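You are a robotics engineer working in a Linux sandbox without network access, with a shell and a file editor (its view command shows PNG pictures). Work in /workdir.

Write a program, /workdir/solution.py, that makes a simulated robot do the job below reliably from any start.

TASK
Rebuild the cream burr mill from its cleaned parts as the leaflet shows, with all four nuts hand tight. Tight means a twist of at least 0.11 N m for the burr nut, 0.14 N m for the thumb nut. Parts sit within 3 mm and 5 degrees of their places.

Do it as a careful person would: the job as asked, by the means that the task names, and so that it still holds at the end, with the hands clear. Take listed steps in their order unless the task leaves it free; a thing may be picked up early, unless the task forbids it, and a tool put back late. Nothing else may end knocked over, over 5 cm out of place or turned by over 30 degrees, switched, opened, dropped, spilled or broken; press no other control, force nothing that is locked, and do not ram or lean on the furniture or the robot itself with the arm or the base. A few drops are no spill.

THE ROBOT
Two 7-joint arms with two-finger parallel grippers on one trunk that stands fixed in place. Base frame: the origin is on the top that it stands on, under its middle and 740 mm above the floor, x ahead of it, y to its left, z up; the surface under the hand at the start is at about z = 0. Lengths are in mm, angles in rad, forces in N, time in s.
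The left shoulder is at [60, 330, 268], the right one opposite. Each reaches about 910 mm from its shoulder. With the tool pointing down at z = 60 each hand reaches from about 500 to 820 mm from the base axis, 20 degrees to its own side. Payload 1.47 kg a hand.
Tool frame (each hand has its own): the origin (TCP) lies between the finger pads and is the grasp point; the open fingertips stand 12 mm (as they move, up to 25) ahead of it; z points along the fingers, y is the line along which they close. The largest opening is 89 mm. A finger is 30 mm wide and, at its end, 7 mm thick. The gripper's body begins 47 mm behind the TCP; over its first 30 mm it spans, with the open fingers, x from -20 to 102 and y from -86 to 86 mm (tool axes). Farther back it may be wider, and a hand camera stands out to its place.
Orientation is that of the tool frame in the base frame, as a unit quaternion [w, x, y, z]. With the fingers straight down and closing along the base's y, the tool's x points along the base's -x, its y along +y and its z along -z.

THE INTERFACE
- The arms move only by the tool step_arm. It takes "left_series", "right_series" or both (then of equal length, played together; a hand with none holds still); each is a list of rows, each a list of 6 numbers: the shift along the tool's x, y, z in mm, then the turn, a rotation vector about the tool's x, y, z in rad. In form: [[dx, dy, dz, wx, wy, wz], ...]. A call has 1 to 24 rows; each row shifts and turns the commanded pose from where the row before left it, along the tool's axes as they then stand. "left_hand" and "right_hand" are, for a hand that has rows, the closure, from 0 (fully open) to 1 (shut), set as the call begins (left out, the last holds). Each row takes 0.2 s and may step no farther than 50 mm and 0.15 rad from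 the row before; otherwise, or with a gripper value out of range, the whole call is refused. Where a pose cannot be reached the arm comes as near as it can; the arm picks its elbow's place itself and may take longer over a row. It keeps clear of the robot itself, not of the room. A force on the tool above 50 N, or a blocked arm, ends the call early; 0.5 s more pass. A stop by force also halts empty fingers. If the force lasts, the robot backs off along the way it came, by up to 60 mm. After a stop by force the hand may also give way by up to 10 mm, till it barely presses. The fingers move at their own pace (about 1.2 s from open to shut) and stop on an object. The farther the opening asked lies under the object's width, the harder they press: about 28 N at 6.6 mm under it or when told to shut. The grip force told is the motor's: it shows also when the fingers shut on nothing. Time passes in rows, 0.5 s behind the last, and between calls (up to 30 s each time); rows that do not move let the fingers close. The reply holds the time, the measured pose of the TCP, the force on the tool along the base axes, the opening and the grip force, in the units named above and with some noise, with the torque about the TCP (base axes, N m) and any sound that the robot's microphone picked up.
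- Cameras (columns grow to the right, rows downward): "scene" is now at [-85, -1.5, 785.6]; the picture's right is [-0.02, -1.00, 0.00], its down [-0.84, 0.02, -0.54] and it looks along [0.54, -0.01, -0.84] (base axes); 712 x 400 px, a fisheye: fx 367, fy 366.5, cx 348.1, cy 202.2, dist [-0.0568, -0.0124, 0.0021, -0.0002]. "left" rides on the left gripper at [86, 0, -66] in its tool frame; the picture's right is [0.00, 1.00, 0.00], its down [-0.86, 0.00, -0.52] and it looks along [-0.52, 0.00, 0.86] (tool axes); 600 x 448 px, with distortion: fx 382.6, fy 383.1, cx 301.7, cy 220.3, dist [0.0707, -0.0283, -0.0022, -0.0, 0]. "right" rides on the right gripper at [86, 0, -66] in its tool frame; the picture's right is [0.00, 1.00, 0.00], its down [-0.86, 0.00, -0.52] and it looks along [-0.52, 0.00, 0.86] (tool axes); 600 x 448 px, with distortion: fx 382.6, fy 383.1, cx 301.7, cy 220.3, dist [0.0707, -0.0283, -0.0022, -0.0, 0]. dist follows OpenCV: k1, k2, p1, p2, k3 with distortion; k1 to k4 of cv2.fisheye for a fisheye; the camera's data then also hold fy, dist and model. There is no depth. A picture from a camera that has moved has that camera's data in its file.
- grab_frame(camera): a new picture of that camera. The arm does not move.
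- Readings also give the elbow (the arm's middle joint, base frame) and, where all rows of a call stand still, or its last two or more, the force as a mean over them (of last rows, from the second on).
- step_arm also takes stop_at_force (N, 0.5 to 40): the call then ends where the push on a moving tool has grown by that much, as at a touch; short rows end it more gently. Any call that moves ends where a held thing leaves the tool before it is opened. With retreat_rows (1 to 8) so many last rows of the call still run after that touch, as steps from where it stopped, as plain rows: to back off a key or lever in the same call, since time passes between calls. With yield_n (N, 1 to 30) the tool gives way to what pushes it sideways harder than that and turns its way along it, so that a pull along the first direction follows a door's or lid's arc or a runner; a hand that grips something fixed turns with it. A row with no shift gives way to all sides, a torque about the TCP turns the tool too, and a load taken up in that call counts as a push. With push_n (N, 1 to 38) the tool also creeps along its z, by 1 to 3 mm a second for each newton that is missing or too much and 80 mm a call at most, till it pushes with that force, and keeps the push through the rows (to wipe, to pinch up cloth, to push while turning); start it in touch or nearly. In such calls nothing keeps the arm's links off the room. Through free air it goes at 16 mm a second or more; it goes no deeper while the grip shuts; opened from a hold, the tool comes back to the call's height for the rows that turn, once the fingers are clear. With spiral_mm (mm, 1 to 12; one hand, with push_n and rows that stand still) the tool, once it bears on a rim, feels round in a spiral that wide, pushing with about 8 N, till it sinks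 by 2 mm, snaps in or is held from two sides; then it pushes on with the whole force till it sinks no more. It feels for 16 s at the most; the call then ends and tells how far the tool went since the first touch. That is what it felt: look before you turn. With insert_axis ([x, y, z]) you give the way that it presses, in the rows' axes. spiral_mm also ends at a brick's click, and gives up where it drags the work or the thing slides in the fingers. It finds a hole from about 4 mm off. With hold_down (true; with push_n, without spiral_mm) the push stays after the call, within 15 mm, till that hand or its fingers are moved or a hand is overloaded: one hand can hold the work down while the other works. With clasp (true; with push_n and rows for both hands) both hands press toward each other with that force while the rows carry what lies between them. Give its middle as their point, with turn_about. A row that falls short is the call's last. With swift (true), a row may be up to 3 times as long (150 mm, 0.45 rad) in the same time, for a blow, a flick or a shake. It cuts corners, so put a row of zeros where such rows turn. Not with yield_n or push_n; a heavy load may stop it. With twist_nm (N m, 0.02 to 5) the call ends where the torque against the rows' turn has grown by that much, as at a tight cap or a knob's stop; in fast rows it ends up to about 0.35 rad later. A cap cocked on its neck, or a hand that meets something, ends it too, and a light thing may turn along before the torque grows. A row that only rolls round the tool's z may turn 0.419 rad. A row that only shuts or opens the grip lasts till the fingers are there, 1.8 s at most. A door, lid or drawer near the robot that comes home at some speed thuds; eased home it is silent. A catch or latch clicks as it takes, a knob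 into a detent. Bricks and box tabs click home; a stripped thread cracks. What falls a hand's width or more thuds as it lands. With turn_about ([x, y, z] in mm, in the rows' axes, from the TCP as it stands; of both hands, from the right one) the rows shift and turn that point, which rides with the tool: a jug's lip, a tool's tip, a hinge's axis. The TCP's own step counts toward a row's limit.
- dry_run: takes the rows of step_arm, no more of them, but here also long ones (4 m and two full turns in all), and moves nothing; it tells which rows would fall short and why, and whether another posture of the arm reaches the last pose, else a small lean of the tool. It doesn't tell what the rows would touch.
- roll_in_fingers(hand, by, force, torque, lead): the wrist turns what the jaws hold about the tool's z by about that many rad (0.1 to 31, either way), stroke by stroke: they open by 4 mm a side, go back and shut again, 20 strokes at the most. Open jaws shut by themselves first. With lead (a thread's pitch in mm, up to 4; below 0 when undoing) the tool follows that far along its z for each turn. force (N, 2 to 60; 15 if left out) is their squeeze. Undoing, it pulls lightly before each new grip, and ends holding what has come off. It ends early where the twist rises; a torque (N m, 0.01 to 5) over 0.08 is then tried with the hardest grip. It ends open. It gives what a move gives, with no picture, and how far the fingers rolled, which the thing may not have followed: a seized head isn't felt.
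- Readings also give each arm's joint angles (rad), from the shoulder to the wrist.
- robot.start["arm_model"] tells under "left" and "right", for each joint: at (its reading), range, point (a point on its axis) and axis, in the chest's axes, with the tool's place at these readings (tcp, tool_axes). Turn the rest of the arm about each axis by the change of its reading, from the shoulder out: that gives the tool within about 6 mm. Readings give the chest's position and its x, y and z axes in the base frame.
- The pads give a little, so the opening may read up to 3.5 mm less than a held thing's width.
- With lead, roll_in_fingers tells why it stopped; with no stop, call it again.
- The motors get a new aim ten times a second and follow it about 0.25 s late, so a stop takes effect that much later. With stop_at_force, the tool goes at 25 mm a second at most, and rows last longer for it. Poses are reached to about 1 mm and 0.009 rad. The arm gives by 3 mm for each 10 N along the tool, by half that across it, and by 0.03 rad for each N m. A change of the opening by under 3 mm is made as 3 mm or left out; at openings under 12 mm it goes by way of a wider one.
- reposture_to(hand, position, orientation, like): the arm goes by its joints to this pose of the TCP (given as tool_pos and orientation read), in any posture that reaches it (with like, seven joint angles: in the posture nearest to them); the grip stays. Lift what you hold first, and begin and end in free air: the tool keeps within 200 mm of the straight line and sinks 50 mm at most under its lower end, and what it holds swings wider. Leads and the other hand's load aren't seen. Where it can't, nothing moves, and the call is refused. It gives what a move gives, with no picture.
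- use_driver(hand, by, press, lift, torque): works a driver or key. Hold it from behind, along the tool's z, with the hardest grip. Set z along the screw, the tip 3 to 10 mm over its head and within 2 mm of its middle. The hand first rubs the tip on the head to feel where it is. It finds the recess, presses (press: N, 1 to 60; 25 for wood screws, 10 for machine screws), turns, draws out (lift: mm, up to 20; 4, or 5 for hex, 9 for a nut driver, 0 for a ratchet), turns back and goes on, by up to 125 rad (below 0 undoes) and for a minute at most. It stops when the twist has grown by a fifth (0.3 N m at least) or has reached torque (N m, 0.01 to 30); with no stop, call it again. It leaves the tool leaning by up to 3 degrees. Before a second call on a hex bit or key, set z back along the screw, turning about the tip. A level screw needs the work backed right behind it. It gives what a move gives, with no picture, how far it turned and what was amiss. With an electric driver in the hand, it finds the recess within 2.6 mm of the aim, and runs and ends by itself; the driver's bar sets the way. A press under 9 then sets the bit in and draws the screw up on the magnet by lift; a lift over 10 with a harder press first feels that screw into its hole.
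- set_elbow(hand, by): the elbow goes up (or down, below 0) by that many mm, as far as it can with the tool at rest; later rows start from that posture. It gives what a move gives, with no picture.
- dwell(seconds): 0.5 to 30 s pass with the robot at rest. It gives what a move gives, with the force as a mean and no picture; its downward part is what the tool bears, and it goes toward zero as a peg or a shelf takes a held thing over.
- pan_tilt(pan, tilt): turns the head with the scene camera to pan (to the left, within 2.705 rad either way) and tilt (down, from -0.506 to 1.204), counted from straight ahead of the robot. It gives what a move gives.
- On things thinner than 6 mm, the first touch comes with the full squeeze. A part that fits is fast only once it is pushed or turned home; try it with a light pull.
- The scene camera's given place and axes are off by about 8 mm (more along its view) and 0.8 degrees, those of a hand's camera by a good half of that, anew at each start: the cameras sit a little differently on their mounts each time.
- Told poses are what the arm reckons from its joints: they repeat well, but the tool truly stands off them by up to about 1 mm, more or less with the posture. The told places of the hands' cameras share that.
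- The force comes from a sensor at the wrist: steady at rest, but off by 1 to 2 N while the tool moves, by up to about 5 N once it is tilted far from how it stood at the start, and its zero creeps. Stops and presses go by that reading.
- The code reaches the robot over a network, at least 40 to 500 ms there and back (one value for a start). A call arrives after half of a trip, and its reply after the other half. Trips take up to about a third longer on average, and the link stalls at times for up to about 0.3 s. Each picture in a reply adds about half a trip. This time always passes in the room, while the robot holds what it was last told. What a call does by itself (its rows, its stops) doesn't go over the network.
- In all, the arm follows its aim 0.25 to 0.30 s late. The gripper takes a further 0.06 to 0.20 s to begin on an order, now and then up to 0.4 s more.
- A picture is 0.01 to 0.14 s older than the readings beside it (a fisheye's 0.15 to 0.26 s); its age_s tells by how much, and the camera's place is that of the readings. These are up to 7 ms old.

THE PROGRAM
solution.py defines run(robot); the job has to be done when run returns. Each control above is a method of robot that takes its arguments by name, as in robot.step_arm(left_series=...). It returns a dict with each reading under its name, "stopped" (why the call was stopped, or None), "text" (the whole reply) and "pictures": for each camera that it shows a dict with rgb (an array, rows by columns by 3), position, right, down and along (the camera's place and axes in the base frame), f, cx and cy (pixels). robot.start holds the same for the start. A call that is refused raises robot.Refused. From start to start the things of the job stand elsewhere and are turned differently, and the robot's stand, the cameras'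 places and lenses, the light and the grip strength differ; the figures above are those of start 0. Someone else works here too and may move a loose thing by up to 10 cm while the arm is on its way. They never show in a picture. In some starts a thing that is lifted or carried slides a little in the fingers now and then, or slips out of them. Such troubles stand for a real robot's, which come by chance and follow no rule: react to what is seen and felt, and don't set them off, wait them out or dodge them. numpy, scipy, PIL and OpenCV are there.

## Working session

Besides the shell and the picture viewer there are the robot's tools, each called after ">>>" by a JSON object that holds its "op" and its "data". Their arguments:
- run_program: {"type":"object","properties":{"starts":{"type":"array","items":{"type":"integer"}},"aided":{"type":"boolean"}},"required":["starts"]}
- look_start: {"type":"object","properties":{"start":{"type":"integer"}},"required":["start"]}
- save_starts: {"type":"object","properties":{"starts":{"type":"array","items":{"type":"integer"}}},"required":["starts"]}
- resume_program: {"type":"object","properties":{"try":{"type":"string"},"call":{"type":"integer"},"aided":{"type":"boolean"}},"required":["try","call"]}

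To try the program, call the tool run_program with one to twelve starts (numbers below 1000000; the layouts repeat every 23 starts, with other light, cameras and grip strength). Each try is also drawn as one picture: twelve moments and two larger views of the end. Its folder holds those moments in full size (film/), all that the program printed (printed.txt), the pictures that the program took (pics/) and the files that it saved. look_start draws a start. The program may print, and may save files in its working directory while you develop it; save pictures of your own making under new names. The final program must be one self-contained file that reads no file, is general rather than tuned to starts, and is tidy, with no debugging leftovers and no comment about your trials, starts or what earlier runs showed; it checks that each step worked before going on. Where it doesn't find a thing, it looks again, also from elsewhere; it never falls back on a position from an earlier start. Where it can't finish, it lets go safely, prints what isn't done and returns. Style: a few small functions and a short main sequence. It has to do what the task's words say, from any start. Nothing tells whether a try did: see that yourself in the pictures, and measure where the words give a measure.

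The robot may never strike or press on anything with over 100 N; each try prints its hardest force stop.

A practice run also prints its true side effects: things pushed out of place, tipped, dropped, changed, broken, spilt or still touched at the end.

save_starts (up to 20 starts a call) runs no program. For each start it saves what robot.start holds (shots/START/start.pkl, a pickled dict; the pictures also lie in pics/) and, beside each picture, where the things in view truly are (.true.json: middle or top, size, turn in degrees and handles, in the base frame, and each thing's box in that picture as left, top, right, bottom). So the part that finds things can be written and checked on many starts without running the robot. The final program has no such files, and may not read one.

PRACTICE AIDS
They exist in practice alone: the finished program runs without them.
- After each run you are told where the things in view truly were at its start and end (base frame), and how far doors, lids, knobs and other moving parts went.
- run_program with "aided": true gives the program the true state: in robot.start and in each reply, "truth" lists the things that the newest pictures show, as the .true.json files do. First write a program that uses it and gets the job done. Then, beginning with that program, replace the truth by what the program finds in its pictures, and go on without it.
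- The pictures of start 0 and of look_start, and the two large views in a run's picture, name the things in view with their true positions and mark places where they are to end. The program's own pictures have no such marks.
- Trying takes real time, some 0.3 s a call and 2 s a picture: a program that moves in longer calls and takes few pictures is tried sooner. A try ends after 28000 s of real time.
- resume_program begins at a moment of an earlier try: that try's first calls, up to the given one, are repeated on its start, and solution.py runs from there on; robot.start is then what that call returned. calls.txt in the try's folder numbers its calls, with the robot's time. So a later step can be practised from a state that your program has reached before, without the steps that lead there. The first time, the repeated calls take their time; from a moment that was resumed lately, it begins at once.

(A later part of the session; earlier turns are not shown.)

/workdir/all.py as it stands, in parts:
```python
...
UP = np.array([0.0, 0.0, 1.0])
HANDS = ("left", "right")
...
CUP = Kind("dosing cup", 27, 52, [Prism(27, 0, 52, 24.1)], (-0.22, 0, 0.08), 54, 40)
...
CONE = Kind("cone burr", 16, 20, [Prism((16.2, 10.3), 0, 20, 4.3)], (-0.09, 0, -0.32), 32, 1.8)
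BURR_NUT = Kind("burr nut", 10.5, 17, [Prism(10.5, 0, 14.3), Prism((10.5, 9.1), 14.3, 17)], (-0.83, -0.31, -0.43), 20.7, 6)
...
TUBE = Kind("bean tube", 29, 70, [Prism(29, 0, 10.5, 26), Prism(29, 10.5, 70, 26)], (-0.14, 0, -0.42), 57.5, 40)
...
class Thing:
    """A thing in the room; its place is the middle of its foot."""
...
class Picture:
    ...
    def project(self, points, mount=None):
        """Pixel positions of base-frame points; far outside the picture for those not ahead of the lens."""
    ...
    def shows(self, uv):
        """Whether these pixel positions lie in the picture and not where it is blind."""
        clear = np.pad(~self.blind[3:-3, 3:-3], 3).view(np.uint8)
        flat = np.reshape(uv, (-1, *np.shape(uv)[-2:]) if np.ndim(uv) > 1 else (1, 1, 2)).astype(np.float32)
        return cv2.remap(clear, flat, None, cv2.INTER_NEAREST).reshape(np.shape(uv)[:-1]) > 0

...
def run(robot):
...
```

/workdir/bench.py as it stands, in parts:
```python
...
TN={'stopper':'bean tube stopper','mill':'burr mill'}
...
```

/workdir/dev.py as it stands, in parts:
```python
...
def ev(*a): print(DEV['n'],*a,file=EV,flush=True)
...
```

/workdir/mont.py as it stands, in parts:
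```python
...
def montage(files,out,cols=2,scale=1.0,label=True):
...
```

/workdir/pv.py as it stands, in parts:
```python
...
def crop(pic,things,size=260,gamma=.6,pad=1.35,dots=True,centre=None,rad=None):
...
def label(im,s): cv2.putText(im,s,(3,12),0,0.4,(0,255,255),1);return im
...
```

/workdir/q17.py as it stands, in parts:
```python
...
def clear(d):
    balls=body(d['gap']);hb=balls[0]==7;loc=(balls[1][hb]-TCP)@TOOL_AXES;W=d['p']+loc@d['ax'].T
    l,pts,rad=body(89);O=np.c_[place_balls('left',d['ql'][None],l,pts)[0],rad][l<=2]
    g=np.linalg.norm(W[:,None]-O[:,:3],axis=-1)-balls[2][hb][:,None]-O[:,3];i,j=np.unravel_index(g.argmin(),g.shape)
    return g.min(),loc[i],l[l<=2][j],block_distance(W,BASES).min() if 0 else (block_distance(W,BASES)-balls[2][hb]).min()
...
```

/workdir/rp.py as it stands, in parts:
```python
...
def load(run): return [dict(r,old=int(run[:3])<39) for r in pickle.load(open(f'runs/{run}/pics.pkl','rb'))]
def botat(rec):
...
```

>>> {"op": "run_program", "data": {"starts": [2,3,4,6,7,10,12,13,14,17,19,21], "aided": true}}

```text
start 2: the program ran to its end; ended at 1788 s after 1019 calls; force stops 0; side effects: none; picture: runs/041_start2/film.png
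truly, at the start (base frame, mm): burr mill middle [416.0, -218.0, 86.0], turned -106.0 degrees; dosing cup middle [135.0, -108.0, 26.0], turned -9.0 degrees; chute middle [544.0, -63.0, 17.0], turned 77.0 degrees; sweeper wheel middle [317.0, -91.0, 7.0], turned -90.0 degrees; cone burr middle [184.0, -222.0, 10.0], turned 46.0 degrees; burr carrier middle [354.0, -415.0, 8.0], turned 48.0 degrees; spacer middle [448.0, -506.0, 8.0], turned 155.0 degrees; bean tube middle [422.0, 234.0, 35.0], turned -76.0 degrees; bean tube stopper middle [328.0, 176.0, 15.0], turned 106.0 degrees; burr nut middle [177.0, 42.0, 9.0], turned 14.0 degrees; thumb nut middle [374.0, -593.0, 13.0], turned 116.0 degrees; thumb nut middle [363.0, -646.0, 13.0], turned 77.0 degrees; leaflet middle [583.0, -607.0, 133.0], turned -93.0 degrees
truly, at the end (base frame, mm): burr mill middle [416.0, -218.0, 86.0], turned -106.0 degrees; dosing cup middle [186.0, -92.0, 27.0], turned -69.0 degrees; chute middle [544.0, 70.0, 9.0], turned 24.0 degrees; sweeper wheel middle [317.0, -91.0, 7.0], turned -89.0 degrees; cone burr middle [265.0, 23.0, 10.0], turned 16.0 degrees; burr carrier middle [354.0, -415.0, 8.0], turned 48.0 degrees; ring burr middle [266.0, -617.0, 11.0], turned 71.0 degrees; spacer middle [175.0, -603.0, 8.0], turned -117.0 degrees; bean tube middle [466.0, 185.0, 35.0], turned 142.0 degrees; bean tube stopper middle [345.0, 105.0, 15.0], turned -176.0 degrees; burr nut middle [177.0, 42.0, 9.0], turned 14.0 degrees; thumb nut middle [180.0, -692.0, 13.0], turned 106.0 degrees; thumb nut middle [264.0, -735.0, 13.0], turned 85.0 degrees; leaflet middle [583.0, -607.0, 133.0], turned -93.0 degrees

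start 3: the program ran to its end; ended at 1680 s after 1189 calls; force stops 0; side effects: none; picture: runs/041_start3/film.png
truly, at the start (base frame, mm): burr mill middle [365.0, 142.0, 86.0], turned -87.0 degrees; dosing cup middle [148.0, 52.0, 26.0], turned 135.0 degrees; chute middle [137.0, 205.0, 17.0], turned 161.0 degrees; burr carrier middle [425.0, -86.0, 8.0], turned -59.0 degrees; ring burr middle [430.0, -290.0, 11.0], turned -151.0 degrees; spacer middle [325.0, -300.0, 8.0], turned -16.0 degrees; bean tube middle [314.0, 635.0, 35.0], turned -32.0 degrees; bean tube stopper middle [437.0, 297.0, 15.0], turned -35.0 degrees; burr nut middle [423.0, 555.0, 9.0], turned 60.0 degrees; thumb nut middle [134.0, -55.0, 13.0], turned -128.0 degrees; thumb nut middle [222.0, 1.0, 13.0], turned -174.0 degrees; thumb nut middle [267.0, -175.0, 13.0], turned -108.0 degrees; leaflet middle [658.0, -113.0, 133.0], turned -87.0 degrees
truly, at the end (base frame, mm): burr mill middle [365.0, 142.0, 86.0], turned -87.0 degrees; dosing cup middle [148.0, 52.0, 26.0], turned 135.0 degrees; chute middle [137.0, 205.0, 17.0], turned 161.0 degrees; cone burr middle [362.0, 364.0, 10.0], turned -9.0 degrees; burr carrier middle [425.0, -86.0, 8.0], turned -59.0 degrees; ring burr middle [430.0, -290.0, 11.0], turned -151.0 degrees; bean tube stopper middle [436.0, 297.0, 15.0], turned -35.0 degrees; burr nut middle [560.0, 481.0, 11.0], turned -1.0 degrees; thumb nut middle [134.0, -55.0, 13.0], turned -128.0 degrees; thumb nut middle [640.0, 365.0, 13.0], turned -75.0 degrees; thumb nut middle [267.0, -175.0, 13.0], turned -108.0 degrees

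start 4: the program ran to its end; ended at 683 s after 412 calls; force stops 0; side effects: bg chute is still touched; picture: runs/041_start4/film.png
truly, at the start (base frame, mm): burr mill middle [357.0, -27.0, 86.0], turned -32.0 degrees; dosing cup middle [133.0, -142.0, 26.0], turned 150.0 degrees; chute middle [-38.0, 125.0, 17.0], turned -111.0 degrees; sweeper wheel middle [74.0, -56.0, 7.0], turned 17.0 degrees; cone burr middle [204.0, -233.0, 10.0], turned -167.0 degrees; burr carrier middle [486.0, -204.0, 8.0], turned -19.0 degrees; ring burr middle [401.0, -410.0, 11.0], turned 25.0 degrees; spacer middle [372.0, -181.0, 8.0], turned -90.0 degrees; spacer middle [273.0, -207.0, 8.0], turned 94.0 degrees; spacer middle [563.0, -336.0, 8.0], turned -17.0 degrees; bean tube middle [168.0, -27.0, 35.0], turned 25.0 degrees; bean tube stopper middle [86.0, 78.0, 15.0], turned -83.0 degrees; burr nut middle [206.0, -91.0, 9.0], turned 118.0 degrees; thumb nut middle [427.0, -325.0, 13.0], turned -125.0 degrees; thumb nut middle [454.0, -516.0, 13.0], turned 16.0 degrees; thumb nut middle [672.0, -349.0, 13.0], turned -99.0 degrees
truly, at the end (base frame, mm): burr mill middle [357.0, -27.0, 86.0], turned -32.0 degrees; chute middle [226.0, 84.0, 1032.0], turned 34.0 degrees; sweeper wheel middle [74.0, -56.0, 7.0], turned 17.0 degrees; burr carrier middle [486.0, -204.0, 8.0], turned -19.0 degrees; spacer middle [301.0, 195.0, 8.0], turned -52.0 degrees; bean tube middle [168.0, -27.0, 35.0], turned 25.0 degrees; bean tube stopper middle [86.0, 78.0, 15.0], turned -83.0 degrees; burr nut middle [362.0, 259.0, 9.0], turned -145.0 degrees; thumb nut middle [540.0, -445.0, 13.0], turned -89.0 degrees

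start 6: the program ran to its end; ended at 1616 s after 1130 calls; force stops 0; side effects: none; picture: runs/041_start6/film.png
truly, at the start (base frame, mm): burr mill middle [295.0, 213.0, 86.0], turned -71.0 degrees; dosing cup middle [176.0, 380.0, 26.0], turned 122.0 degrees; chute middle [276.0, 361.0, 17.0], turned -171.0 degrees; sweeper wheel middle [84.0, 656.0, 7.0], turned -146.0 degrees; cone burr middle [388.0, 676.0, 10.0], turned -7.0 degrees; burr carrier middle [329.0, 40.0, 8.0], turned 84.0 degrees; ring burr middle [176.0, 41.0, 11.0], turned -82.0 degrees; spacer middle [340.0, 412.0, 8.0], turned 143.0 degrees; spacer middle [381.0, 346.0, 8.0], turned 9.0 degrees; bean tube middle [289.0, 695.0, 35.0], turned 19.0 degrees; bean tube stopper middle [139.0, 221.0, 15.0], turned 91.0 degrees; burr nut middle [161.0, 515.0, 9.0], turned -25.0 degrees; thumb nut middle [217.0, -143.0, 13.0], turned 43.0 degrees; thumb nut middle [233.0, 10.0, 13.0], turned 72.0 degrees; thumb nut middle [119.0, -159.0, 13.0], turned -101.0 degrees; leaflet middle [547.0, -58.0, 133.0], turned -84.0 degrees
truly, at the end (base frame, mm): burr mill middle [295.0, 213.0, 86.0], turned -71.0 degrees; dosing cup middle [176.0, 380.0, 26.0], turned 122.0 degrees; chute middle [438.0, 488.0, 9.0], turned 148.0 degrees; cone burr middle [358.0, 770.0, 10.0], turned -9.0 degrees; burr carrier middle [329.0, 40.0, 8.0], turned 84.0 degrees; ring burr middle [321.0, -104.0, 11.0], turned -179.0 degrees; spacer middle [340.0, 412.0, 8.0], turned 143.0 degrees; spacer middle [126.0, 124.0, 8.0], turned -166.0 degrees; bean tube middle [391.0, 645.0, 29.0], turned 80.0 degrees; bean tube stopper middle [139.0, 221.0, 15.0], turned 91.0 degrees; thumb nut middle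 [217.0, -143.0, 13.0], turned 43.0 degrees; thumb nut middle [204.0, -57.0, 11.0], turned 3.0 degrees; thumb nut middle [119.0, -159.0, 13.0], turned -101.0 degrees

start 7: the program ran to its end; ended at 1867 s after 1074 calls; force stops 0; side effects: none; picture: runs/041_start7/film.png
truly, at the start (base frame, mm): burr mill middle [380.0, -203.0, 86.0], turned -72.0 degrees; dosing cup middle [225.0, 29.0, 26.0], turned -78.0 degrees; chute middle [158.0, 203.0, 17.0], turned -100.0 degrees; sweeper wheel middle [258.0, -60.0, 7.0], turned -173.0 degrees; cone burr middle [516.0, -73.0, 10.0], turned -8.0 degrees; burr carrier middle [421.0, -398.0, 8.0], turned -127.0 degrees; ring burr middle [272.0, -486.0, 11.0], turned -36.0 degrees; spacer middle [365.0, -534.0, 8.0], turned 122.0 degrees; spacer middle [403.0, -638.0, 8.0], turned 94.0 degrees; spacer middle [114.0, -543.0, 8.0], turned 71.0 degrees; bean tube middle [335.0, 112.0, 35.0], turned 134.0 degrees; bean tube stopper middle [426.0, 238.0, 15.0], turned -104.0 degrees; burr nut middle [513.0, 78.0, 9.0], turned -32.0 degrees; thumb nut middle [239.0, -145.0, 13.0], turned -15.0 degrees; thumb nut middle [201.0, -372.0, 13.0], turned -76.0 degrees; thumb nut middle [237.0, -320.0, 13.0], turned 21.0 degrees
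truly, at the end (base frame, mm):

start 10: the program ran to its end; ended at 1757 s after 1100 calls; force stops 0; side effects: none; picture: runs/041_start10/film.png
truly, at the start (base frame, mm): burr mill middle [417.0, 159.0, 86.0], turned -80.0 degrees; dosing cup middle [133.0, 17.0, 26.0], turned -118.0 degrees; chute middle [261.0, 172.0, 17.0], turned 138.0 degrees; sweeper wheel middle [401.0, 459.0, 7.0], turned -14.0 degrees; cone burr middle [512.0, 556.0, 10.0], turned -166.0 degrees; burr carrier middle [326.0, -24.0, 8.0], turned -80.0 degrees; ring burr middle [197.0, -163.0, 11.0], turned 17.0 degrees; bean tube middle [527.0, 390.0, 35.0], turned -155.0 degrees; bean tube stopper middle [378.0, 303.0, 15.0], turned -2.0 degrees; burr nut middle [538.0, 293.0, 9.0], turned -83.0 degrees; thumb nut middle [313.0, -225.0, 13.0], turned -53.0 degrees; thumb nut middle [349.0, -306.0, 13.0], turned 180.0 degrees; thumb nut middle [428.0, -61.0, 13.0], turned -33.0 degrees; leaflet middle [602.0, -231.0, 133.0], turned -86.0 degrees
truly, at the end (base frame, mm): burr mill middle [417.0, 159.0, 86.0], turned -80.0 degrees; dosing cup middle [133.0, 17.0, 26.0], turned -118.0 degrees; chute middle [202.0, 143.0, 17.0], turned 0.0 degrees; sweeper wheel middle [401.0, 459.0, 7.0], turned -14.0 degrees; cone burr middle [512.0, 556.0, 10.0], turned -166.0 degrees; burr carrier middle [326.0, -24.0, 8.0], turned -80.0 degrees; ring burr middle [197.0, -163.0, 11.0], turned 17.0 degrees; spacer middle [182.0, 233.0, 8.0], turned -118.0 degrees; spacer middle [405.0, -362.0, 8.0], turned 6.0 degrees; bean tube middle [585.0, 475.0, 29.0], turned 149.0 degrees; bean tube stopper middle [378.0, 303.0, 15.0], turned -2.0 degrees; burr nut middle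 [281.0, 467.0, 10.0], turned 121.0 degrees; thumb nut middle [313.0, -225.0, 13.0], turned -53.0 degrees; thumb nut middle [349.0, -306.0, 13.0], turned 180.0 degrees

start 12: the program ran to its end; ended at 1678 s after 1225 calls; force stops 0; side effects: none; picture: runs/041_start12/film.png
truly, at the start (base frame, mm): burr mill middle [433.0, 129.0, 86.0], turned -94.0 degrees; dosing cup middle [539.0, 389.0, 26.0], turned -16.0 degrees; chute middle [329.0, 595.0, 17.0], turned -122.0 degrees; sweeper wheel middle [302.0, 269.0, 7.0], turned -46.0 degrees; cone burr middle [483.0, 502.0, 10.0], turned 18.0 degrees; burr carrier middle [329.0, -52.0, 8.0], turned -129.0 degrees; ring burr middle [184.0, -88.0, 11.0], turned -159.0 degrees; bean tube middle [396.0, 425.0, 35.0], turned -28.0 degrees; bean tube stopper middle [149.0, 255.0, 15.0], turned 21.0 degrees; burr nut middle [215.0, 220.0, 9.0], turned -8.0 degrees; thumb nut middle [280.0, -208.0, 13.0], turned -57.0 degrees; thumb nut middle [279.0, -259.0, 13.0], turned -140.0 degrees; thumb nut middle [143.0, 31.0, 13.0], turned 3.0 degrees; leaflet middle [570.0, -253.0, 133.0], turned -89.0 degrees
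truly, at the end (base frame, mm): burr mill middle [432.0, 131.0, 86.0], turned -95.0 degrees; chute middle [190.0, 571.0, 9.0], turned 108.0 degrees; sweeper wheel middle [302.0, 269.0, 7.0], turned -46.0 degrees; burr carrier middle [329.0, -52.0, 8.0], turned -129.0 degrees; ring burr middle [184.0, -88.0, 11.0], turned -159.0 degrees; spacer middle [425.0, -128.0, 8.0], turned -69.0 degrees; bean tube middle [457.0, 487.0, 43.0], turned 97.0 degrees; bean tube stopper middle [390.0, -215.0, 15.0], turned -16.0 degrees; thumb nut middle [280.0, -208.0, 13.0], turned -57.0 degrees; thumb nut middle [279.0, -259.0, 13.0], turned -140.0 degrees; thumb nut middle [351.0, -138.0, 11.0], turned -91.0 degrees; leaflet middle [570.0, -253.0, 133.0], turned -89.0 degrees

start 13: the program ran to its end; ended at 1680 s after 1110 calls; force stops 0; side effects: none; picture: runs/041_start13/film.png
truly, at the start (base frame, mm): burr mill middle [393.0, -231.0, 86.0], turned -91.0 degrees; dosing cup middle [192.0, -205.0, 26.0], turned -90.0 degrees; chute middle [88.0, -175.0, 17.0], turned -100.0 degrees; sweeper wheel middle [223.0, -54.0, 7.0], turned -70.0 degrees; cone burr middle [153.0, 204.0, 10.0], turned -3.0 degrees; burr carrier middle [340.0, -376.0, 8.0], turned 87.0 degrees; spacer middle [445.0, -124.0, 8.0], turned 70.0 degrees; spacer middle [451.0, -500.0, 8.0], turned 5.0 degrees; spacer middle [292.0, -636.0, 8.0], turned -122.0 degrees; bean tube middle [360.0, 80.0, 35.0], turned 63.0 degrees; bean tube stopper middle [394.0, 205.0, 15.0], turned 35.0 degrees; burr nut middle [318.0, -122.0, 9.0], turned 73.0 degrees; thumb nut middle [337.0, -518.0, 13.0], turned -37.0 degrees; thumb nut middle [351.0, -700.0, 13.0], turned -106.0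 degrees; thumb nut middle [459.0, -372.0, 13.0], turned 70.0 degrees; leaflet middle [631.0, -555.0, 133.0], turned -80.0 degrees
truly, at the end (base frame, mm): burr mill middle [393.0, -231.0, 86.0], turned -91.0 degrees; dosing cup middle [384.0, -28.0, 26.0], turned -176.0 degrees; chute middle [88.0, -176.0, 17.0], turned -100.0 degrees; sweeper wheel middle [223.0, -54.0, 7.0], turned -70.0 degrees; cone burr middle [223.0, 132.0, 10.0], turned 141.0 degrees; burr carrier middle [340.0, -376.0, 8.0], turned 87.0 degrees; spacer middle [445.0, -124.0, 8.0], turned 70.0 degrees; bean tube middle [360.0, 80.0, 35.0], turned 63.0 degrees; bean tube stopper middle [383.0, 212.0, 15.0], turned -3.0 degrees; burr nut middle [318.0, -122.0, 9.0], turned 73.0 degrees; thumb nut middle [463.0, -628.0, 13.0], turned -105.0 degrees; thumb nut middle [459.0, -372.0, 13.0], turned 70.0 degrees; leaflet middle [631.0, -555.0, 133.0], turned -80.0 degrees

start 14: the program ran to its end; ended at 1711 s after 1102 calls; force stops 0; side effects: bg nut on the floor; picture: runs/041_start14/film.png
truly, at the start (base frame, mm): burr mill middle [454.0, -161.0, 86.0], turned -76.0 degrees; dosing cup middle [233.0, -149.0, 26.0], turned -47.0 degrees; chute middle [492.0, -36.0, 17.0], turned -103.0 degrees; sweeper wheel middle [268.0, 42.0, 7.0], turned 113.0 degrees; cone burr middle [326.0, 178.0, 10.0], turned -86.0 degrees; burr carrier middle [211.0, -287.0, 8.0], turned -75.0 degrees; spacer middle [541.0, -289.0, 8.0], turned -136.0 degrees; bean tube middle [214.0, -47.0, 35.0], turned -111.0 degrees; bean tube stopper middle [204.0, 136.0, 15.0], turned -107.0 degrees; burr nut middle [386.0, 25.0, 9.0], turned -129.0 degrees; thumb nut middle [395.0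, -351.0, 13.0], turned -117.0 degrees; thumb nut middle [451.0, -306.0, 13.0], turned 11.0 degrees; thumb nut middle [435.0, -448.0, 13.0], turned -48.0 degrees; leaflet middle [638.0, -569.0, 133.0], turned -90.0 degrees
truly, at the end (base frame, mm): burr mill middle [454.0, -161.0, 86.0], turned -76.0 degrees; dosing cup middle [233.0, -149.0, 26.0], turned -47.0 degrees; chute middle [565.0, 119.0, 17.0], turned 90.0 degrees; sweeper wheel middle [268.0, 42.0, 7.0], turned 113.0 degrees; cone burr middle [326.0, 178.0, 10.0], turned -86.0 degrees; burr carrier middle [211.0, -287.0, 8.0], turned -75.0 degrees; ring burr middle [188.0, -402.0, 11.0], turned -113.0 degrees; spacer middle [298.0, -309.0, 8.0], turned -141.0 degrees; bean tube middle [456.0, -24.0, 29.0], turned -81.0 degrees; bean tube stopper middle [204.0, 136.0, 15.0], turned -107.0 degrees; thumb nut middle [395.0, -351.0, 13.0], turned -117.0 degrees; thumb nut middle [451.0, -306.0, 13.0], turned 11.0 degrees; thumb nut middle [447.0, -599.0, 13.0], turned -121.0 degrees; leaflet middle [638.0, -569.0, 133.0], turned -90.0 degrees

start 17: the program ran to its end; ended at 1583 s after 1092 calls; force stops 0; side effects: none; picture: runs/041_start17/film.png
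truly, at the start (base frame, mm): burr mill middle [400.0, 148.0, 86.0], turned -76.0 degrees; dosing cup middle [337.0, 586.0, 26.0], turned 54.0 degrees; chute middle [227.0, 200.0, 17.0], turned -145.0 degrees; sweeper wheel middle [402.0, 11.0, 7.0], turned -32.0 degrees; cone burr middle [409.0, 442.0, 10.0], turned -62.0 degrees; burr carrier middle [206.0, 22.0, 8.0], turned 94.0 degrees; ring burr middle [337.0, -216.0, 11.0], turned -88.0 degrees; spacer middle [411.0, -272.0, 8.0], turned 18.0 degrees; bean tube middle [391.0, 347.0, 35.0], turned 165.0 degrees; bean tube stopper middle [291.0, 350.0, 15.0], turned -87.0 degrees; burr nut middle [158.0, 184.0, 9.0], turned 10.0 degrees; thumb nut middle [221.0, -186.0, 13.0], turned -117.0 degrees; thumb nut middle [84.0, -133.0, 13.0], turned -172.0 degrees; thumb nut middle [399.0, -176.0, 13.0], turned 153.0 degrees; leaflet middle [638.0, -196.0, 133.0], turned -85.0 degrees
truly, at the end (base frame, mm): burr mill middle [400.0, 148.0, 86.0], turned -76.0 degrees; dosing cup middle [361.0, 547.0, 26.0], turned -167.0 degrees; chute middle [441.0, -375.0, 17.0], turned 30.0 degrees; sweeper wheel middle [402.0, 11.0, 7.0], turned -32.0 degrees; burr carrier middle [206.0, 22.0, 8.0], turned 94.0 degrees; ring burr middle [321.0, -336.0, 11.0], turned -124.0 degrees; spacer middle [440.0, -214.0, 8.0], turned 98.0 degrees; spacer middle [202.0, -311.0, 8.0], turned 36.0 degrees; spacer middle [265.0, 121.0, 8.0], turned -105.0 degrees; bean tube middle [391.0, 347.0, 35.0], turned 165.0 degrees; bean tube stopper middle [521.0, 467.0, 15.0], turned 105.0 degrees; burr nut middle [332.0, -55.0, 10.0], turned -61.0 degrees; thumb nut middle [221.0, -186.0, 13.0], turned -117.0 degrees; thumb nut middle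 [84.0, -133.0, 13.0], turned -172.0 degrees; thumb nut middle [441.0, -94.0, 13.0], turned 135.0 degrees; leaflet middle [663.0, -189.0, 133.0], turned -92.0 degrees

start 19: the program ran to its end; ended at 288 s after 183 calls; force stops 0; side effects: bg chute is still touched; picture: runs/041_start19/film.png
truly, at the start (base frame, mm): burr mill middle [421.0, 147.0, 86.0], turned 105.0 degrees; dosing cup middle [167.0, 232.0, 26.0], turned 0.0 degrees; chute middle [340.0, 382.0, 17.0], turned -111.0 degrees; sweeper wheel middle [513.0, 309.0, 7.0], turned -146.0 degrees; cone burr middle [273.0, 385.0, 10.0], turned -92.0 degrees; burr carrier middle [339.0, -85.0, 8.0], turned -93.0 degrees; ring burr middle [313.0, -302.0, 11.0], turned 95.0 degrees; bean tube middle [256.0, 515.0, 35.0], turned -80.0 degrees; burr nut middle [440.0, 259.0, 9.0], turned 169.0 degrees; thumb nut middle [251.0, -175.0, 13.0], turned -130.0 degrees; thumb nut middle [230.0, -20.0, 13.0], turned 179.0 degrees; thumb nut middle [438.0, -235.0, 13.0], turned -54.0 degrees; leaflet middle [589.0, -167.0, 133.0], turned -92.0 degrees
truly, at the end (base frame, mm): burr mill middle [421.0, 147.0, 86.0], turned 105.0 degrees; dosing cup middle [167.0, 232.0, 26.0], turned 0.0 degrees; chute middle [221.0, -99.0, 1032.0], turned -125.0 degrees; sweeper wheel middle [513.0, 309.0, 7.0], turned -146.0 degrees; cone burr middle [273.0, 385.0, 10.0], turned -92.0 degrees; burr carrier middle [339.0, -85.0, 8.0], turned -93.0 degrees; ring burr middle [320.0, -261.0, 11.0], turned -140.0 degrees; spacer middle [185.0, -132.0, 8.0], turned -149.0 degrees; bean tube middle [256.0, 515.0, 35.0], turned -80.0 degrees; thumb nut middle [251.0, -175.0, 13.0], turned -130.0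 degrees; thumb nut middle [230.0, -20.0, 13.0], turned 179.0 degrees; thumb nut middle [438.0, -235.0, 13.0], turned -54.0 degrees; leaflet middle [589.0, -167.0, 133.0], turned -92.0 degrees

start 21: the program ran to its end; ended at 1557 s after 856 calls; force stops 0; side effects: none; picture: runs/041_start21/film.png
truly, at the start (base frame, mm): burr mill middle [493.0, 145.0, 86.0], turned -25.0 degrees; dosing cup middle [371.0, 308.0, 26.0], turned 80.0 degrees; chute middle [155.0, 74.0, 17.0], turned 40.0 degrees; sweeper wheel middle [556.0, 323.0, 7.0], turned -140.0 degrees; cone burr middle [240.0, 156.0, 10.0], turned 82.0 degrees; burr carrier middle [264.0, -81.0, 8.0], turned -136.0 degrees; ring burr middle [327.0, -211.0, 11.0], turned 155.0 degrees; spacer middle [290.0, 253.0, 8.0], turned -179.0 degrees; spacer middle [407.0, -331.0, 8.0], turned -7.0 degrees; bean tube middle [279.0, 365.0, 35.0], turned 135.0 degrees; bean tube stopper middle [297.0, 463.0, 15.0], turned -24.0 degrees; burr nut middle [261.0, 45.0, 9.0], turned -87.0 degrees; thumb nut middle [150.0, -75.0, 13.0], turned -158.0 degrees; thumb nut middle [479.0, -236.0, 13.0], turned 72.0 degrees; thumb nut middle [442.0, -180.0, 13.0], turned 69.0 degrees; leaflet middle [621.0, -235.0, 133.0], turned -93.0 degrees
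truly, at the end (base frame, mm): burr mill middle [493.0, 145.0, 86.0], turned -25.0 degrees; chute middle [155.0, 74.0, 17.0], turned 40.0 degrees; sweeper wheel middle [556.0, 323.0, 7.0], turned -140.0 degrees; cone burr middle [261.0, 145.0, 10.0], turned 30.0 degrees; burr carrier middle [264.0, -81.0, 8.0], turned -136.0 degrees; ring burr middle [327.0, -211.0, 11.0], turned 155.0 degrees; spacer middle [176.0, -143.0, 8.0], turned -75.0 degrees; burr nut middle [290.0, 120.0, 11.0], turned -128.0 degrees; thumb nut middle [150.0, -75.0, 13.0], turned -158.0 degrees; thumb nut middle [420.0, -95.0, 13.0], turned -62.0 degrees; thumb nut middle [442.0, -180.0, 13.0], turned 69.0 degrees
```

```bash
cd /workdir; for s in 2 3 4 6 7 10 12 13 14 17 19 21; do echo "== $s $(tail -n1 runs/041_start$s/ev.txt | cut -c1-80)"; grep "RESULT\|nodrop" runs/041_start$s/ev.txt | sed 's/RESULT//; s/e([^)]*)//' | cut -c1-70 | tr '\n' ';'; echo; done
```

```text
== 2 1019 END real=1759 cpu=118 rss=337
126  chute True 40 [' y-4.0'];186  bean tube True 24 [''];334  thumb nut True 69 [''];587  dosing cup False 166 [];644  stopper True 23 [''];714  ring burr True 24 [' TILT180'];851  chute False 104 [' y-179.6 TILT146'];962  cone burr True 66 [''];1019  thumb nut True 26 [' TILT1'];
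== 3 1189 END real=1906 cpu=120 rss=327
137  cone burr True 29 [''];395  thumb nut True 222 [' TILT1'];492  spacer True 57 [''];936  burr nut False 405 [' y-179.9 TILT90'];953 nodrop Troubl;1023  bean tube True 23 [''];1189  thumb nut True 103 [''];
== 4 412 END real=878 cpu=52 rss=268
197  thumb nut True 91 [''];318  spacer True 78 [''];336 nodrop StopIteration();368 nodrop StopIteration();
== 6 1130 END real=1791 cpu=128 rss=355
168  ring burr True 64 [''];238  chute True 29 [' y14.0'];245 nodrop Troubl;264 nodrop StopIteration();364  spacer True 55 [' TILT180'];754  burr nut False 352 ['-'];894  chute False 107 ['-'];1130  bean tube False 166 [];
== 7 1074 END real=1816 cpu=102 rss=316
134  stopper True 28 [''];270  ring burr True 91 [' TILT180'];287 nodrop Troubl;523  cone burr False 158 [];585  thumb nut True 23 [''];800  spacer True 137 [' TILT180'];1074  burr nut True 244 ['-'];
== 10 1100 END real=1909 cpu=108 rss=364
164  spacer True 66 [''];708  burr nut False 505 [' y-2.0 TILT89'];857  chute True 58 [' y25.0'];1100  bean tube False 171 [];
== 12 1225 END real=1714 cpu=140 rss=391
330  burr nut False 227 [' y0.2 TILT90'];460  chute False 95 [' y179.8 TILT146'];712  bean tube False 187 [' TILT158'];938  thumb nut False 160 [];1157  dosing cup True 148 [''];1225  stopper True 28 [''];
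== 13 1110 END real=1763 cpu=99 rss=357
400  thumb nut True 310 [''];487  dosing cup True 44 [''];585  stopper True 63 [''];656  ring burr True 23 [' TILT180'];675 nodrop Troubl;866  cone burr True 100 [''];1110  thumb nut True 165 [''];
== 14 1102 END real=1738 cpu=104 rss=326
219  thumb nut True 65 [''];284  spacer True 24 [''];664  burr nut False 345 [' TILT90'];726  chute True 26 [' y11.0'];963  bean tube False 170 [];1102  thumb nut True 56 [''];
== 17 1092 END real=1703 cpu=101 rss=329
156  thumb nut True 67 [' TILT1'];213  dosing cup True 23 [''];301  stopper True 53 [''];367  ring burr True 29 [' TILT180'];434  chute True 27 [' y-21.0'];675  cone burr False 157 [];770  thumb nut True 61 [''];872  spacer True 69 [' TILT180'];1092  burr nut False 180 [' y-178.3 TILT89'];
== 19 183 END real=366 cpu=23 rss=250
119  ring burr True 27 [''];136 nodrop StopIteration();
== 21 856 END real=1709 cpu=94 rss=300
84 nodrop Troubl;161  cone burr True 30 [''];308  thumb nut True 103 [''];345  spacer False 0 [' y-2.7 TILT90'];856  burr nut False 477 [' TILT90'];
```

```bash
cd /workdir; cat > dr.sh <<'E'
#!/bin/bash
# dr.sh START kind nlines : the log of a drop
echo "== $1 $2"; awk -v K="DROP $2" 'index($0,K){c++} c==1&&/RESULT/{exit} c==1' runs/${R:-041}_start$1/ev.txt | grep -v "${4:-spot\|took\|STEP\|x stand_up\|x carry_out\|x take it stands}" | sed 's/ cost [0-9.]*//; s/burr //g; s/ burr//g; s/bean //g;s/dosing //g' | cut -c1-110 | head -$3
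E
chmod +x dr.sh; ./dr.sh 3 "burr nut" 24;  ./dr.sh 12 "burr nut" 14; ./dr.sh 14 "burr nut" 14; ./dr.sh 10 "bean tube" 12; ./dr.sh 12 "bean tube" 12; ./dr.sh 2 "dosing cup" 10; ./dr.sh 7 "cone burr" 10; ./dr.sh 17 "cone burr" 10
```

```text
== 3 burr nut
492 DROP nut
492  take left pitch 0.0 [423.2 554.5]
531 found 3 [('nut', 'e(0.7,-0.8,0.0)')]
531  take left pitch 0.0 [580.7 489.2]
540   exam nut -> nut*2 0.9 e(0.4,0.0,0.0) 0.70/1.00
541  take left pitch 0.3 [580.5 490.1]
549   exam nut*2 -> nut*2 0.3 e(0.8,0.2,-0.0) 0.67/1.00
566   lower 2.8212031964958655 F [-0.5  0.8  0.6]
568  take left pitch 0.0 [561.  484.8]
577   exam nut -> nut*1 2.6 e(0.7,-0.4,5.0) y-0.2 TILT89 0.63/1.00
578  take left pitch 0.3 [560.1 482.8]
586   exam nut*1 -> nut*1 2.5 e(-0.1,-2.4,5.0) y179.0 TILT89 0.67/1.00
587  take left pitch 0.3 [558.7 480.3]
596   exam nut*1 -> nut*1 3.1 e(0.4,0.3,5.0) y-1.5 TILT89 0.57/1.00
597  take left pitch 0.3 [559.6 484.1]
605   exam nut*1 -> nut*1 2.1 e(-0.5,-0.6,5.0) y-1.1 TILT89 0.60/1.00
623   lower -0.17522360101178336 F [-0.2  0.8  0.8]
625  take left pitch 0.0 [561.  484.8]
634   exam nut -> nut*2 0.6 e(-0.4,-1.0,-0.0) 0.71/1.00
635  take left pitch 0.3 [561.8 484.5]
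643   exam nut*2 -> nut*2 1.7 e(0.8,-0.2,0.0) 0.72/1.00
657 ! step_arm stopped in row 6 (left hand): the held thing left the tool
657   x set_down the arm did not keep to its way (stopped in row 6 (left hand): the held thing left the tool; 
657   x put_aside the arm did not keep to its way (stopped in row 6 (left hand): the held thing left the tool;
== 12 burr nut
62 DROP nut
62  take left pitch 0.3 [214.1 221.3]
103 found 2 [('nut*2', 'e(0.1,1.9,4.0) TILT90')]
103  take right pitch 0.3 [254.1 132.9]
115   exam nut*2 -> nut*1 2.5 e(-0.4,-0.6,4.0) y-179.9 TILT90 0.62/1.00
116  take right pitch 0.3 [253.6 130.7]
124   exam nut*1 -> nut*1 2.1 e(-2.0,1.2,4.0) y0.1 TILT90 0.68/1.00
125  take right pitch 0.3 [252.2 132.6]
133   exam nut*1 -> nut*1 3.0 e(0.1,-0.7,4.0) y-179.6 TILT90 0.71/1.00
134  take right pitch 0.3 [253.3 130.1]
143   exam nut*1 -> nut*1 2.3 e(-1.6,1.3,4.0) y0.6 TILT90 0.69/1.00
144  take right pitch 0.3 [252.6 132.1]
152   exam nut*1 -> nut*1 2.2 e(0.1,-0.5,4.0) y179.5 TILT90 0.70/1.00
153  take right pitch 0.3 [254.2 129.8]
== 14 burr nut
284 DROP nut
284  take right pitch 0.3 [384.7  24. ]
319 found 2 [('nut*2', 'e(-1.0,-0.2,0.0) TILT180')]
319  take right pitch 0.3 [369.  223.8]
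328   exam nut*2 -> nut*2 1.8 e(0.7,-0.8,0.0) TILT180 0.73/1.00
348   lower 0.16473050027803637 F [ 1.  -0.4  0.1]
350  take left pitch 0.0 [445. 200.]
363   exam nut -> nut*1 2.7 e(0.1,0.9,3.0) y0.2 TILT90 0.51/1.00
364  take left pitch 0.3 [442.6 202.1]
372   exam nut*1 -> nut*1 1.0 e(0.5,0.7,3.0) y1.1 TILT90 0.57/1.00
389   lower -0.187134431487749 F [-0.8 -0.7 -0.6]
391  take left pitch 0.0 [445. 160.]
402   exam nut -> nut*2 4.1 e(-0.3,-1.1,0.0) 0.72/1.00
403  take left pitch 0.3 [445.5 156. ]
== 10 bean tube
857 DROP tube
857  take left pitch 0.3 [524.4 389.3]
889 found 2 []
929 found 12 []
943 found 3 []
984 found 11 []
1002 found 4 []
1047 found 12 []
1062 found 3 []
1100 found 12 []
== 12 bean tube
460 DROP tube
460  take left pitch 0.3 [396.4 426.7]
483 ! step_arm heard: thud
492 found 2 []
525 found 10 [('tube', 'e(-11.9,-5.1,4.0) TILT158')]
525  take left pitch 0.0 [445.1 481.9]
537   exam tube -> tube*1 17.6 e(-21.2,-20.0,4.0) y118.3 TILT158 0.29/1.00
538  take left pitch 0.3 [437.1 469.1]
547   x examined it is not where it was
547   x take it is not where it was
551 found 1 []
584 found 11 [('tube', 'e(-10.7,-3.4,4.0) TILT158')]
== 2 dosing cup
334 DROP cup
334  take left pitch 0.3 [ 138.1 -105.5]
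378 found 2 []
421 found 12 []
436 found 3 []
479 found 12 []
493 found 3 []
535 found 11 []
547 found 3 []
587 found 13 []
== 7 cone burr
295 DROP cone
295  take left pitch 0.0 [514.3 -72. ]
327 found 2 []
365 found 12 []
375 found 2 []
421 found 14 []
435 found 4 []
473 found 11 []
485 found 3 []
523 found 11 []
== 17 cone burr
434 DROP cone
434  take left pitch 0.3 [407.1 440.4]
460 ! step_arm left hand out of reach, approached as far as the arm can: row 3 (row 3: the arm is stretched; s
475 found 2 []
518 found 11 []
528 found 2 []
569 found 11 []
582 found 3 []
619 found 11 []
632 found 3 []
```

```bash
cd /workdir; cat > vw.py <<'E'
from bench import *
def tr(r,kind,near=None):
    c=[x for x in r['now'].get('truth') or [] if x['name']==TN.get(kind.name,kind.name)]
    if near is None: c=sorted(c,key=lambda x:-(x['tilt']>3))
    else: c=sorted(c,key=lambda x:np.linalg.norm((np.array(x['centre'])-near)[:2]))
    return c[0] if c else None
_L={}
def LD(run):
    if run not in _L: _L.clear();_L[run]=load(run)
    return _L[run]
def shots(run,a,b,kind,size=200,most=6,rad=None):
    out=[]
    for r in LD(run):
        if a<=r['n']<=b and r['cam'] in HANDS:
            t=tr(r,kind);bb,p=botat(r)
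            if t and p.shows(p.project(np.array(t['centre'],float))) and len(out)<most:
                out.append(label(crop(p,[Thing(kind,np.array(t['centre'])-UP*kind.height/2)],size,dots=False,rad=rad),f"{run[9:]}:{r['n']} t{t['tilt']} z{t['centre'][2]:.0f}"))
    return out
E
cat > t.py <<'E'
from vw import *
ims=shots('041_start3',532,540,BURR_NUT,most=2)+shots('041_start3',570,577,BURR_NUT,most=3)+shots('041_start3',579,586,BURR_NUT,most=1)+shots('041_start14',320,328,BURR_NUT,most=3)+shots('041_start12',105,115,BURR_NUT,most=3)
ims+=shots('041_start10',880,930,TUBE,most=3)+shots('041_start12',526,537,TUBE,most=3)+shots('041_start2',365,421,CUP,most=3)+shots('041_start7',320,365,CONE,most=2)+shots('041_start17',465,520,CONE,most=2)
montage(ims,'/tmp/v.png',6)
E
python3 t.py
```

```text
(no output)
```

View /tmp/v.png

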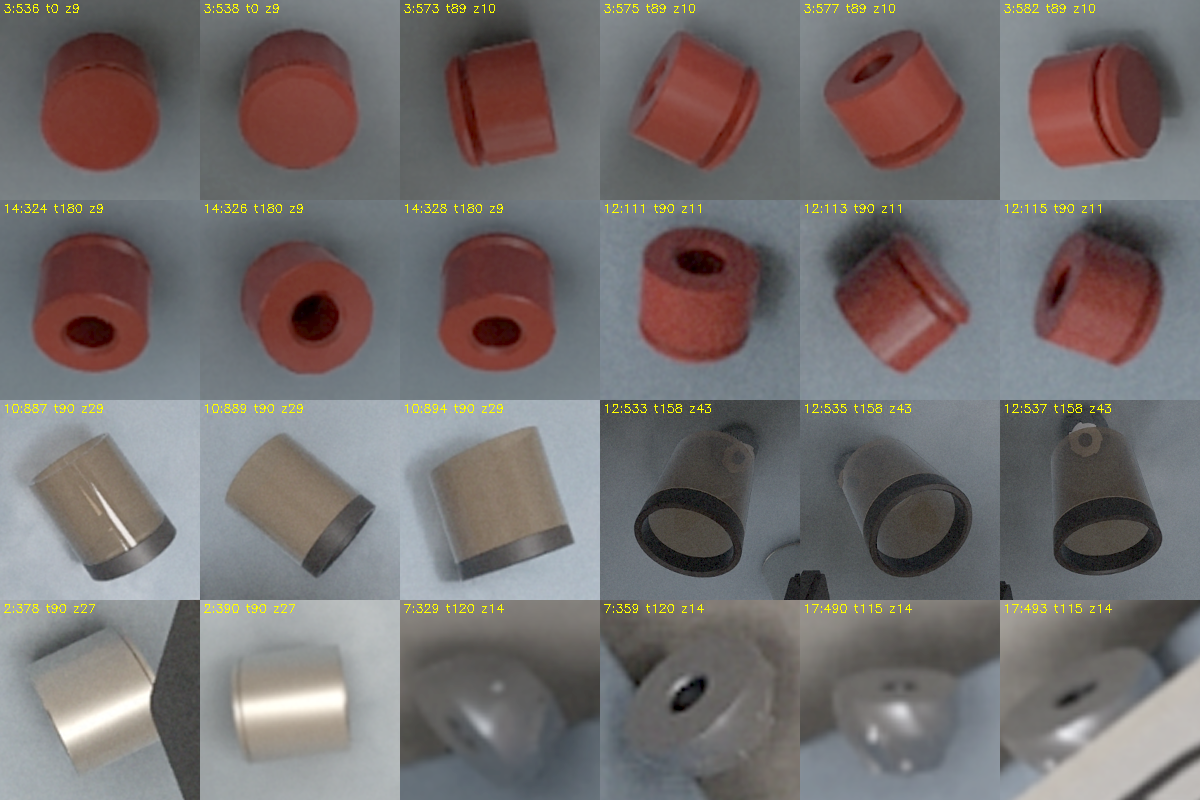

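```bash
cd /workdir; X="spot\|took\|STEP\|x stand_up\|x carry_out\|x take it stands\| take "; awk '/DROP chute/{c++} c==2' runs/041_start2/ev.txt | grep -v "$X" | cut -c1-100 | head -14; ./dr.sh 12 chute 12 "$X"; ./dr.sh 13 "thumb nut" 24 "$X"; ./dr.sh 12 "thumb nut" 8 "$X"; ./dr.sh 3 "thumb nut" 16 "$X";  ./dr.sh 7 "ring burr" 12 "$X"; ./dr.sh 7 spacer 14 "$X"; ./dr.sh 21 spacer 8 xxx; grep -h "nodrop T" runs/041*/ev.txt; tail -n 12 runs/041_start19/ev.txt | cut -c1-140
```

```text
714 DROP chute
747 found 2 [('chute*5', '-')]
755   exam chute*5 -> chute*5 2.0 e(-0.6,1.1,18.0) y180.0 TILT146 0.57/1.00
764   x move_aside it is not between the fingers
770 found 1 [('chute*5', 'e(0.5,2.3,18.0) y-177.4 TILT146')]
778   exam chute*5 -> chute*5 3.0 e(-2.4,1.7,18.0) y179.8 TILT146 0.46/1.00
794   lower 1.392131136268567 F [-0.4  0.3  1. ]
807   exam chute -> chute*5 4.3 e(0.9,0.5,18.0) y179.7 TILT146 0.53/1.00
815   exam chute*5 -> chute*5 1.3 e(-0.2,1.2,18.0) y179.8 TILT146 0.48/1.00
824   x move_aside it is not between the fingers
827 found 1 [('chute*5', 'e(0.0,5.4,18.0) y-178.3 TILT146')]
835   exam chute*5 -> chute*5 4.1 e(-0.8,1.4,18.0) y-179.9 TILT146 0.48/1.00
845   x move_aside it is not between the fingers
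851 found 1 [('chute*5', 'e(1.0,1.1,18.0) y-179.6 TILT146')]
== 12 chute
330 DROP chute
365 found 2 [('chute*5', 'e(-3.1,-0.2,18.0) y-180.0 TILT146')]
373   exam chute*5 -> chute*5 2.1 e(-1.1,0.1,18.0) y179.9 TILT146 0.43/1.00
383   x move_aside it is not between the fingers
394 found 2 [('chute*5', 'e(-2.6,-1.5,18.0) y180.0 TILT146')]
407   exam chute*5 -> chute*5 2.1 e(-1.1,0.1,18.0) y179.6 TILT146 0.39/1.00
417   x move_aside it is not between the fingers
427 found 2 [('chute*5', 'e(-0.8,0.4,18.0) y-179.8 TILT146')]
440   exam chute*5 -> chute*5 0.4 e(-0.4,0.4,18.0) y-179.8 TILT146 0.42/1.00
449   x move_aside it is not between the fingers
460 found 2 [('chute*5', 'e(-2.6,-1.1,18.0) y179.8 TILT146')]
== 13 thumb nut
55 DROP thumb nut
90 found 2 [('thumb nut*1', 'e(-2.0,-2.3,3.0) y179.3 TILT90')]
98   exam thumb nut*1 -> thumb nut*1 3.6 e(0.1,0.6,3.0) y179.4 TILT90 0.39/1.00
111   lower 0.20034067355340923 F [-0.2  0.   0.3]
121   exam thumb nut*1 -> thumb nut*1 1.4 e(-0.3,0.4,3.0) y179.7 TILT90 0.41/1.00
133   lower -0.09964026327909536 F [-0.1  0.3  0.3]
143   exam thumb nut*1 -> thumb nut*1 0.8 e(0.1,0.8,3.0) y-179.9 TILT90 0.44/1.00
155   lower -0.0006863476113352363 F [0.1 0.4 0.5]
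165   exam thumb nut*1 -> thumb nut*1 1.1 e(-0.6,-0.4,3.0) y179.6 TILT90 0.40/1.00
179   lower 0.09862912642031318 F [-0.3  0.   0.3]
189   exam thumb nut*1 -> thumb nut*1 0.6 e(0.1,0.0,3.0) y-179.3 TILT90 0.39/1.00
201   lower -0.3948810526983664 F [-0.5  0.4  0.6]
211   exam thumb nut*1 -> thumb nut*1 1.8 e(0.1,0.7,3.0) y-179.1 TILT90 0.42/1.00
225   lower 0.1999999999999993 F [-0.4  0.5  0.7]
235   exam thumb nut*1 -> thumb nut*1 1.3 e(0.5,0.3,3.0) y-180.0 TILT90 0.42/1.00
248   lower -0.19688285939958305 F [-0.3  0.4  0.6]
258   exam thumb nut*1 -> thumb nut*1 0.7 e(-0.6,0.1,3.0) y179.3 TILT90 0.36/1.00
270   lower -0.1972576800625312 F [-0.3  0.4  0.4]
280   exam thumb nut*1 -> thumb nut*1 0.9 e(0.5,-0.1,3.0) y-180.0 TILT90 0.39/1.00
293   lower -0.10045717488890915 F [-0.1  0.4  0.4]
303   exam thumb nut*1 -> thumb nut*1 1.1 e(-0.3,0.8,3.0) y179.4 TILT90 0.40/1.00
318   lower -0.29865651062106835 F [-0.3  0.4  0.5]
328   exam thumb nut*1 -> thumb nut*1 0.9 e(-0.5,0.7,3.0) y-180.0 TILT90 0.41/1.00
341   lower -0.00019574822683310344 F [-0.7  0.3  0.4]
== 12 thumb nut
712 DROP thumb nut
732 ! reposture_to the right wrist leant on something, up to 22 N | stops so far: 1 | stopped (right hand): th
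738 found 1 []
778 found 12 []
788 found 2 []
826 found 10 []
836 found 2 []
881 found 12 []
== 3 thumb nut
137 DROP thumb nut
160 ! step_arm left hand out of reach, approached as far as the arm can: row 3 (row 3: the arm is stretched; s
173 found 3 [('thumb nut*2', '-')]
182   exam thumb nut*2 -> thumb nut*2 0.7 - 0.40/1.00
204   lower -2.059403504806941 F [-0.2 -0.2  1.1]
216   exam thumb nut -> thumb nut*1 5.7 e(0.7,0.3,3.0) y-177.4 TILT90 0.39/1.00
224   exam thumb nut*1 -> thumb nut*1 0.8 e(0.3,0.2,3.0) y-179.4 TILT90 0.37/1.00
236 found 2 []
276 found 12 []
286 found 2 []
335 found 13 [('thumb nut*1', 'e(1.5,-0.0,6.0) y34.9 TILT77')]
347   exam thumb nut*1 -> thumb nut*1 2.4 e(-0.8,0.5,6.0) y38.5 TILT77 0.19/1.00
368   lower -4.47728294195872 F [-0.4  0.4  1. ]
380   exam thumb nut -> thumb nut 5.2 e(0.8,-0.5,0.0) 0.62/1.00
393   lower -0.19371370921878395 F [ 0.  -0.1  0.7]
== 7 ring burr
134 DROP ring
179 found 3 [('ring', 'e(-1.5,1.3,0.0)')]
188   exam ring -> ring 0.7 e(-1.8,0.6,0.0) 0.44/1.00
198 ! step_arm stopped in row 2 (right hand): the held thing left the tool
213 found 2 [('ring', 'e(-1.5,2.0,0.0)')]
222   exam ring -> ring 1.4 e(-1.5,0.5,-0.0) 0.46/1.00
232 ! step_arm heard: thud | stopped in row 3 (right hand): the held thing left the tool
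232   x set_down the arm did not keep to its way (stopped in row 3 (right hand): the held thing left the tool;
232   x put_aside the arm did not keep to its way (stopped in row 3 (right hand): the held thing left the tool
245 found 2 [('ring', '-')]
254   exam ring -> ring 3.0 - 0.28/1.00
268   lower -0.322448325302652 F [-0.8  0.1 -0.2]
== 7 spacer
585 DROP spacer
618 found 2 []
663 found 14 [('spacer*1', '-')]
674   exam spacer*1 -> spacer*1 3.4 - 0.59/1.00
691 ! step_arm stopped in row 5 (right hand): the held thing left the tool
691   x set_down the arm did not keep to its way (stopped in row 5 (right hand): the held thing left the tool;
691   x put_aside the arm did not keep to its way (stopped in row 5 (right hand): the held thing left the tool
697 found 1 []
735 found 11 [('spacer*1', '-')]
746   exam spacer*1 -> spacer*1 4.1 e(0.3,0.8,3.0) y-1.9 TILT90 0.63/1.00
756   exam spacer*1 -> spacer*1 1.2 e(-0.7,1.3,3.0) y0.2 TILT90 0.56/1.00
773   lower 0.5792131460364445 F [-0.6  0.2  0.3]
785   exam spacer -> spacer 2.2 e(0.6,-0.2,0.0) TILT180 0.69/1.00
798   lower -0.21139698340279267 F [-0.3  0.2 -0.2]
== 21 spacer
308 DROP spacer
308  take left pitch 0.3 [ 406.3 -333.4]
311   spot 1.5 e(-0.3,-1.0,0.0) 0.73/1.00 c0.25
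313   spot 0.3 e(-0.3,-1.3,0.0) 0.75/1.00 c0.16
316   spot 0.3 e(-0.1,-1.5,0.0) 0.73/1.00 c0.22
318   spot 0.2 e(-0.1,-1.6,-0.0) 0.81/0.60 c0.20
319  took 14.1 24.3 [-0.1 -0.2  0. ]
345 found 3 [('spacer*1', 'e(2.3,0.7,3.0) y-2.7 TILT90')]
675 nodrop Trouble('it is not between the fingers')
84 nodrop Trouble('it is not between the fingers')
953 nodrop Trouble('it is not between the fingers')
245 nodrop Trouble('it is not where it was')
287 nodrop Trouble('it is not between the fingers')
  File "solution.py", line 2054, in g
    try: r=f(*a,**k)
           ~^^^^^^^^
  File "solution.py", line 1896, in look_for_parts
    bot.loose += find_parts(pictures, bot.room, missing(bot), bot.things, bot.upset)
                 ~~~~~~~~~~^^^^^^^^^^^^^^^^^^^^^^^^^^^^^^^^^^^^^^^^^^^^^^^^^^^^^^^^^
  File "solution.py", line 1282, in find_parts
    scores = np.array([[site.get(kind, (0,))[0] for kind in slots] for site in sites]).reshape(-1, len(slots))
ValueError: cannot reshape array of size 0 into shape (0)

183 TRUTH [('burr mill', [0.0, 171.0], 0), ('dosing cup', [0.0, 52.0], 0), ('chute', [1009.0, 1055.0], 125), ('sweeper wheel', [0.0, 14.0], 
183 END real=366 cpu=23 rss=250
```

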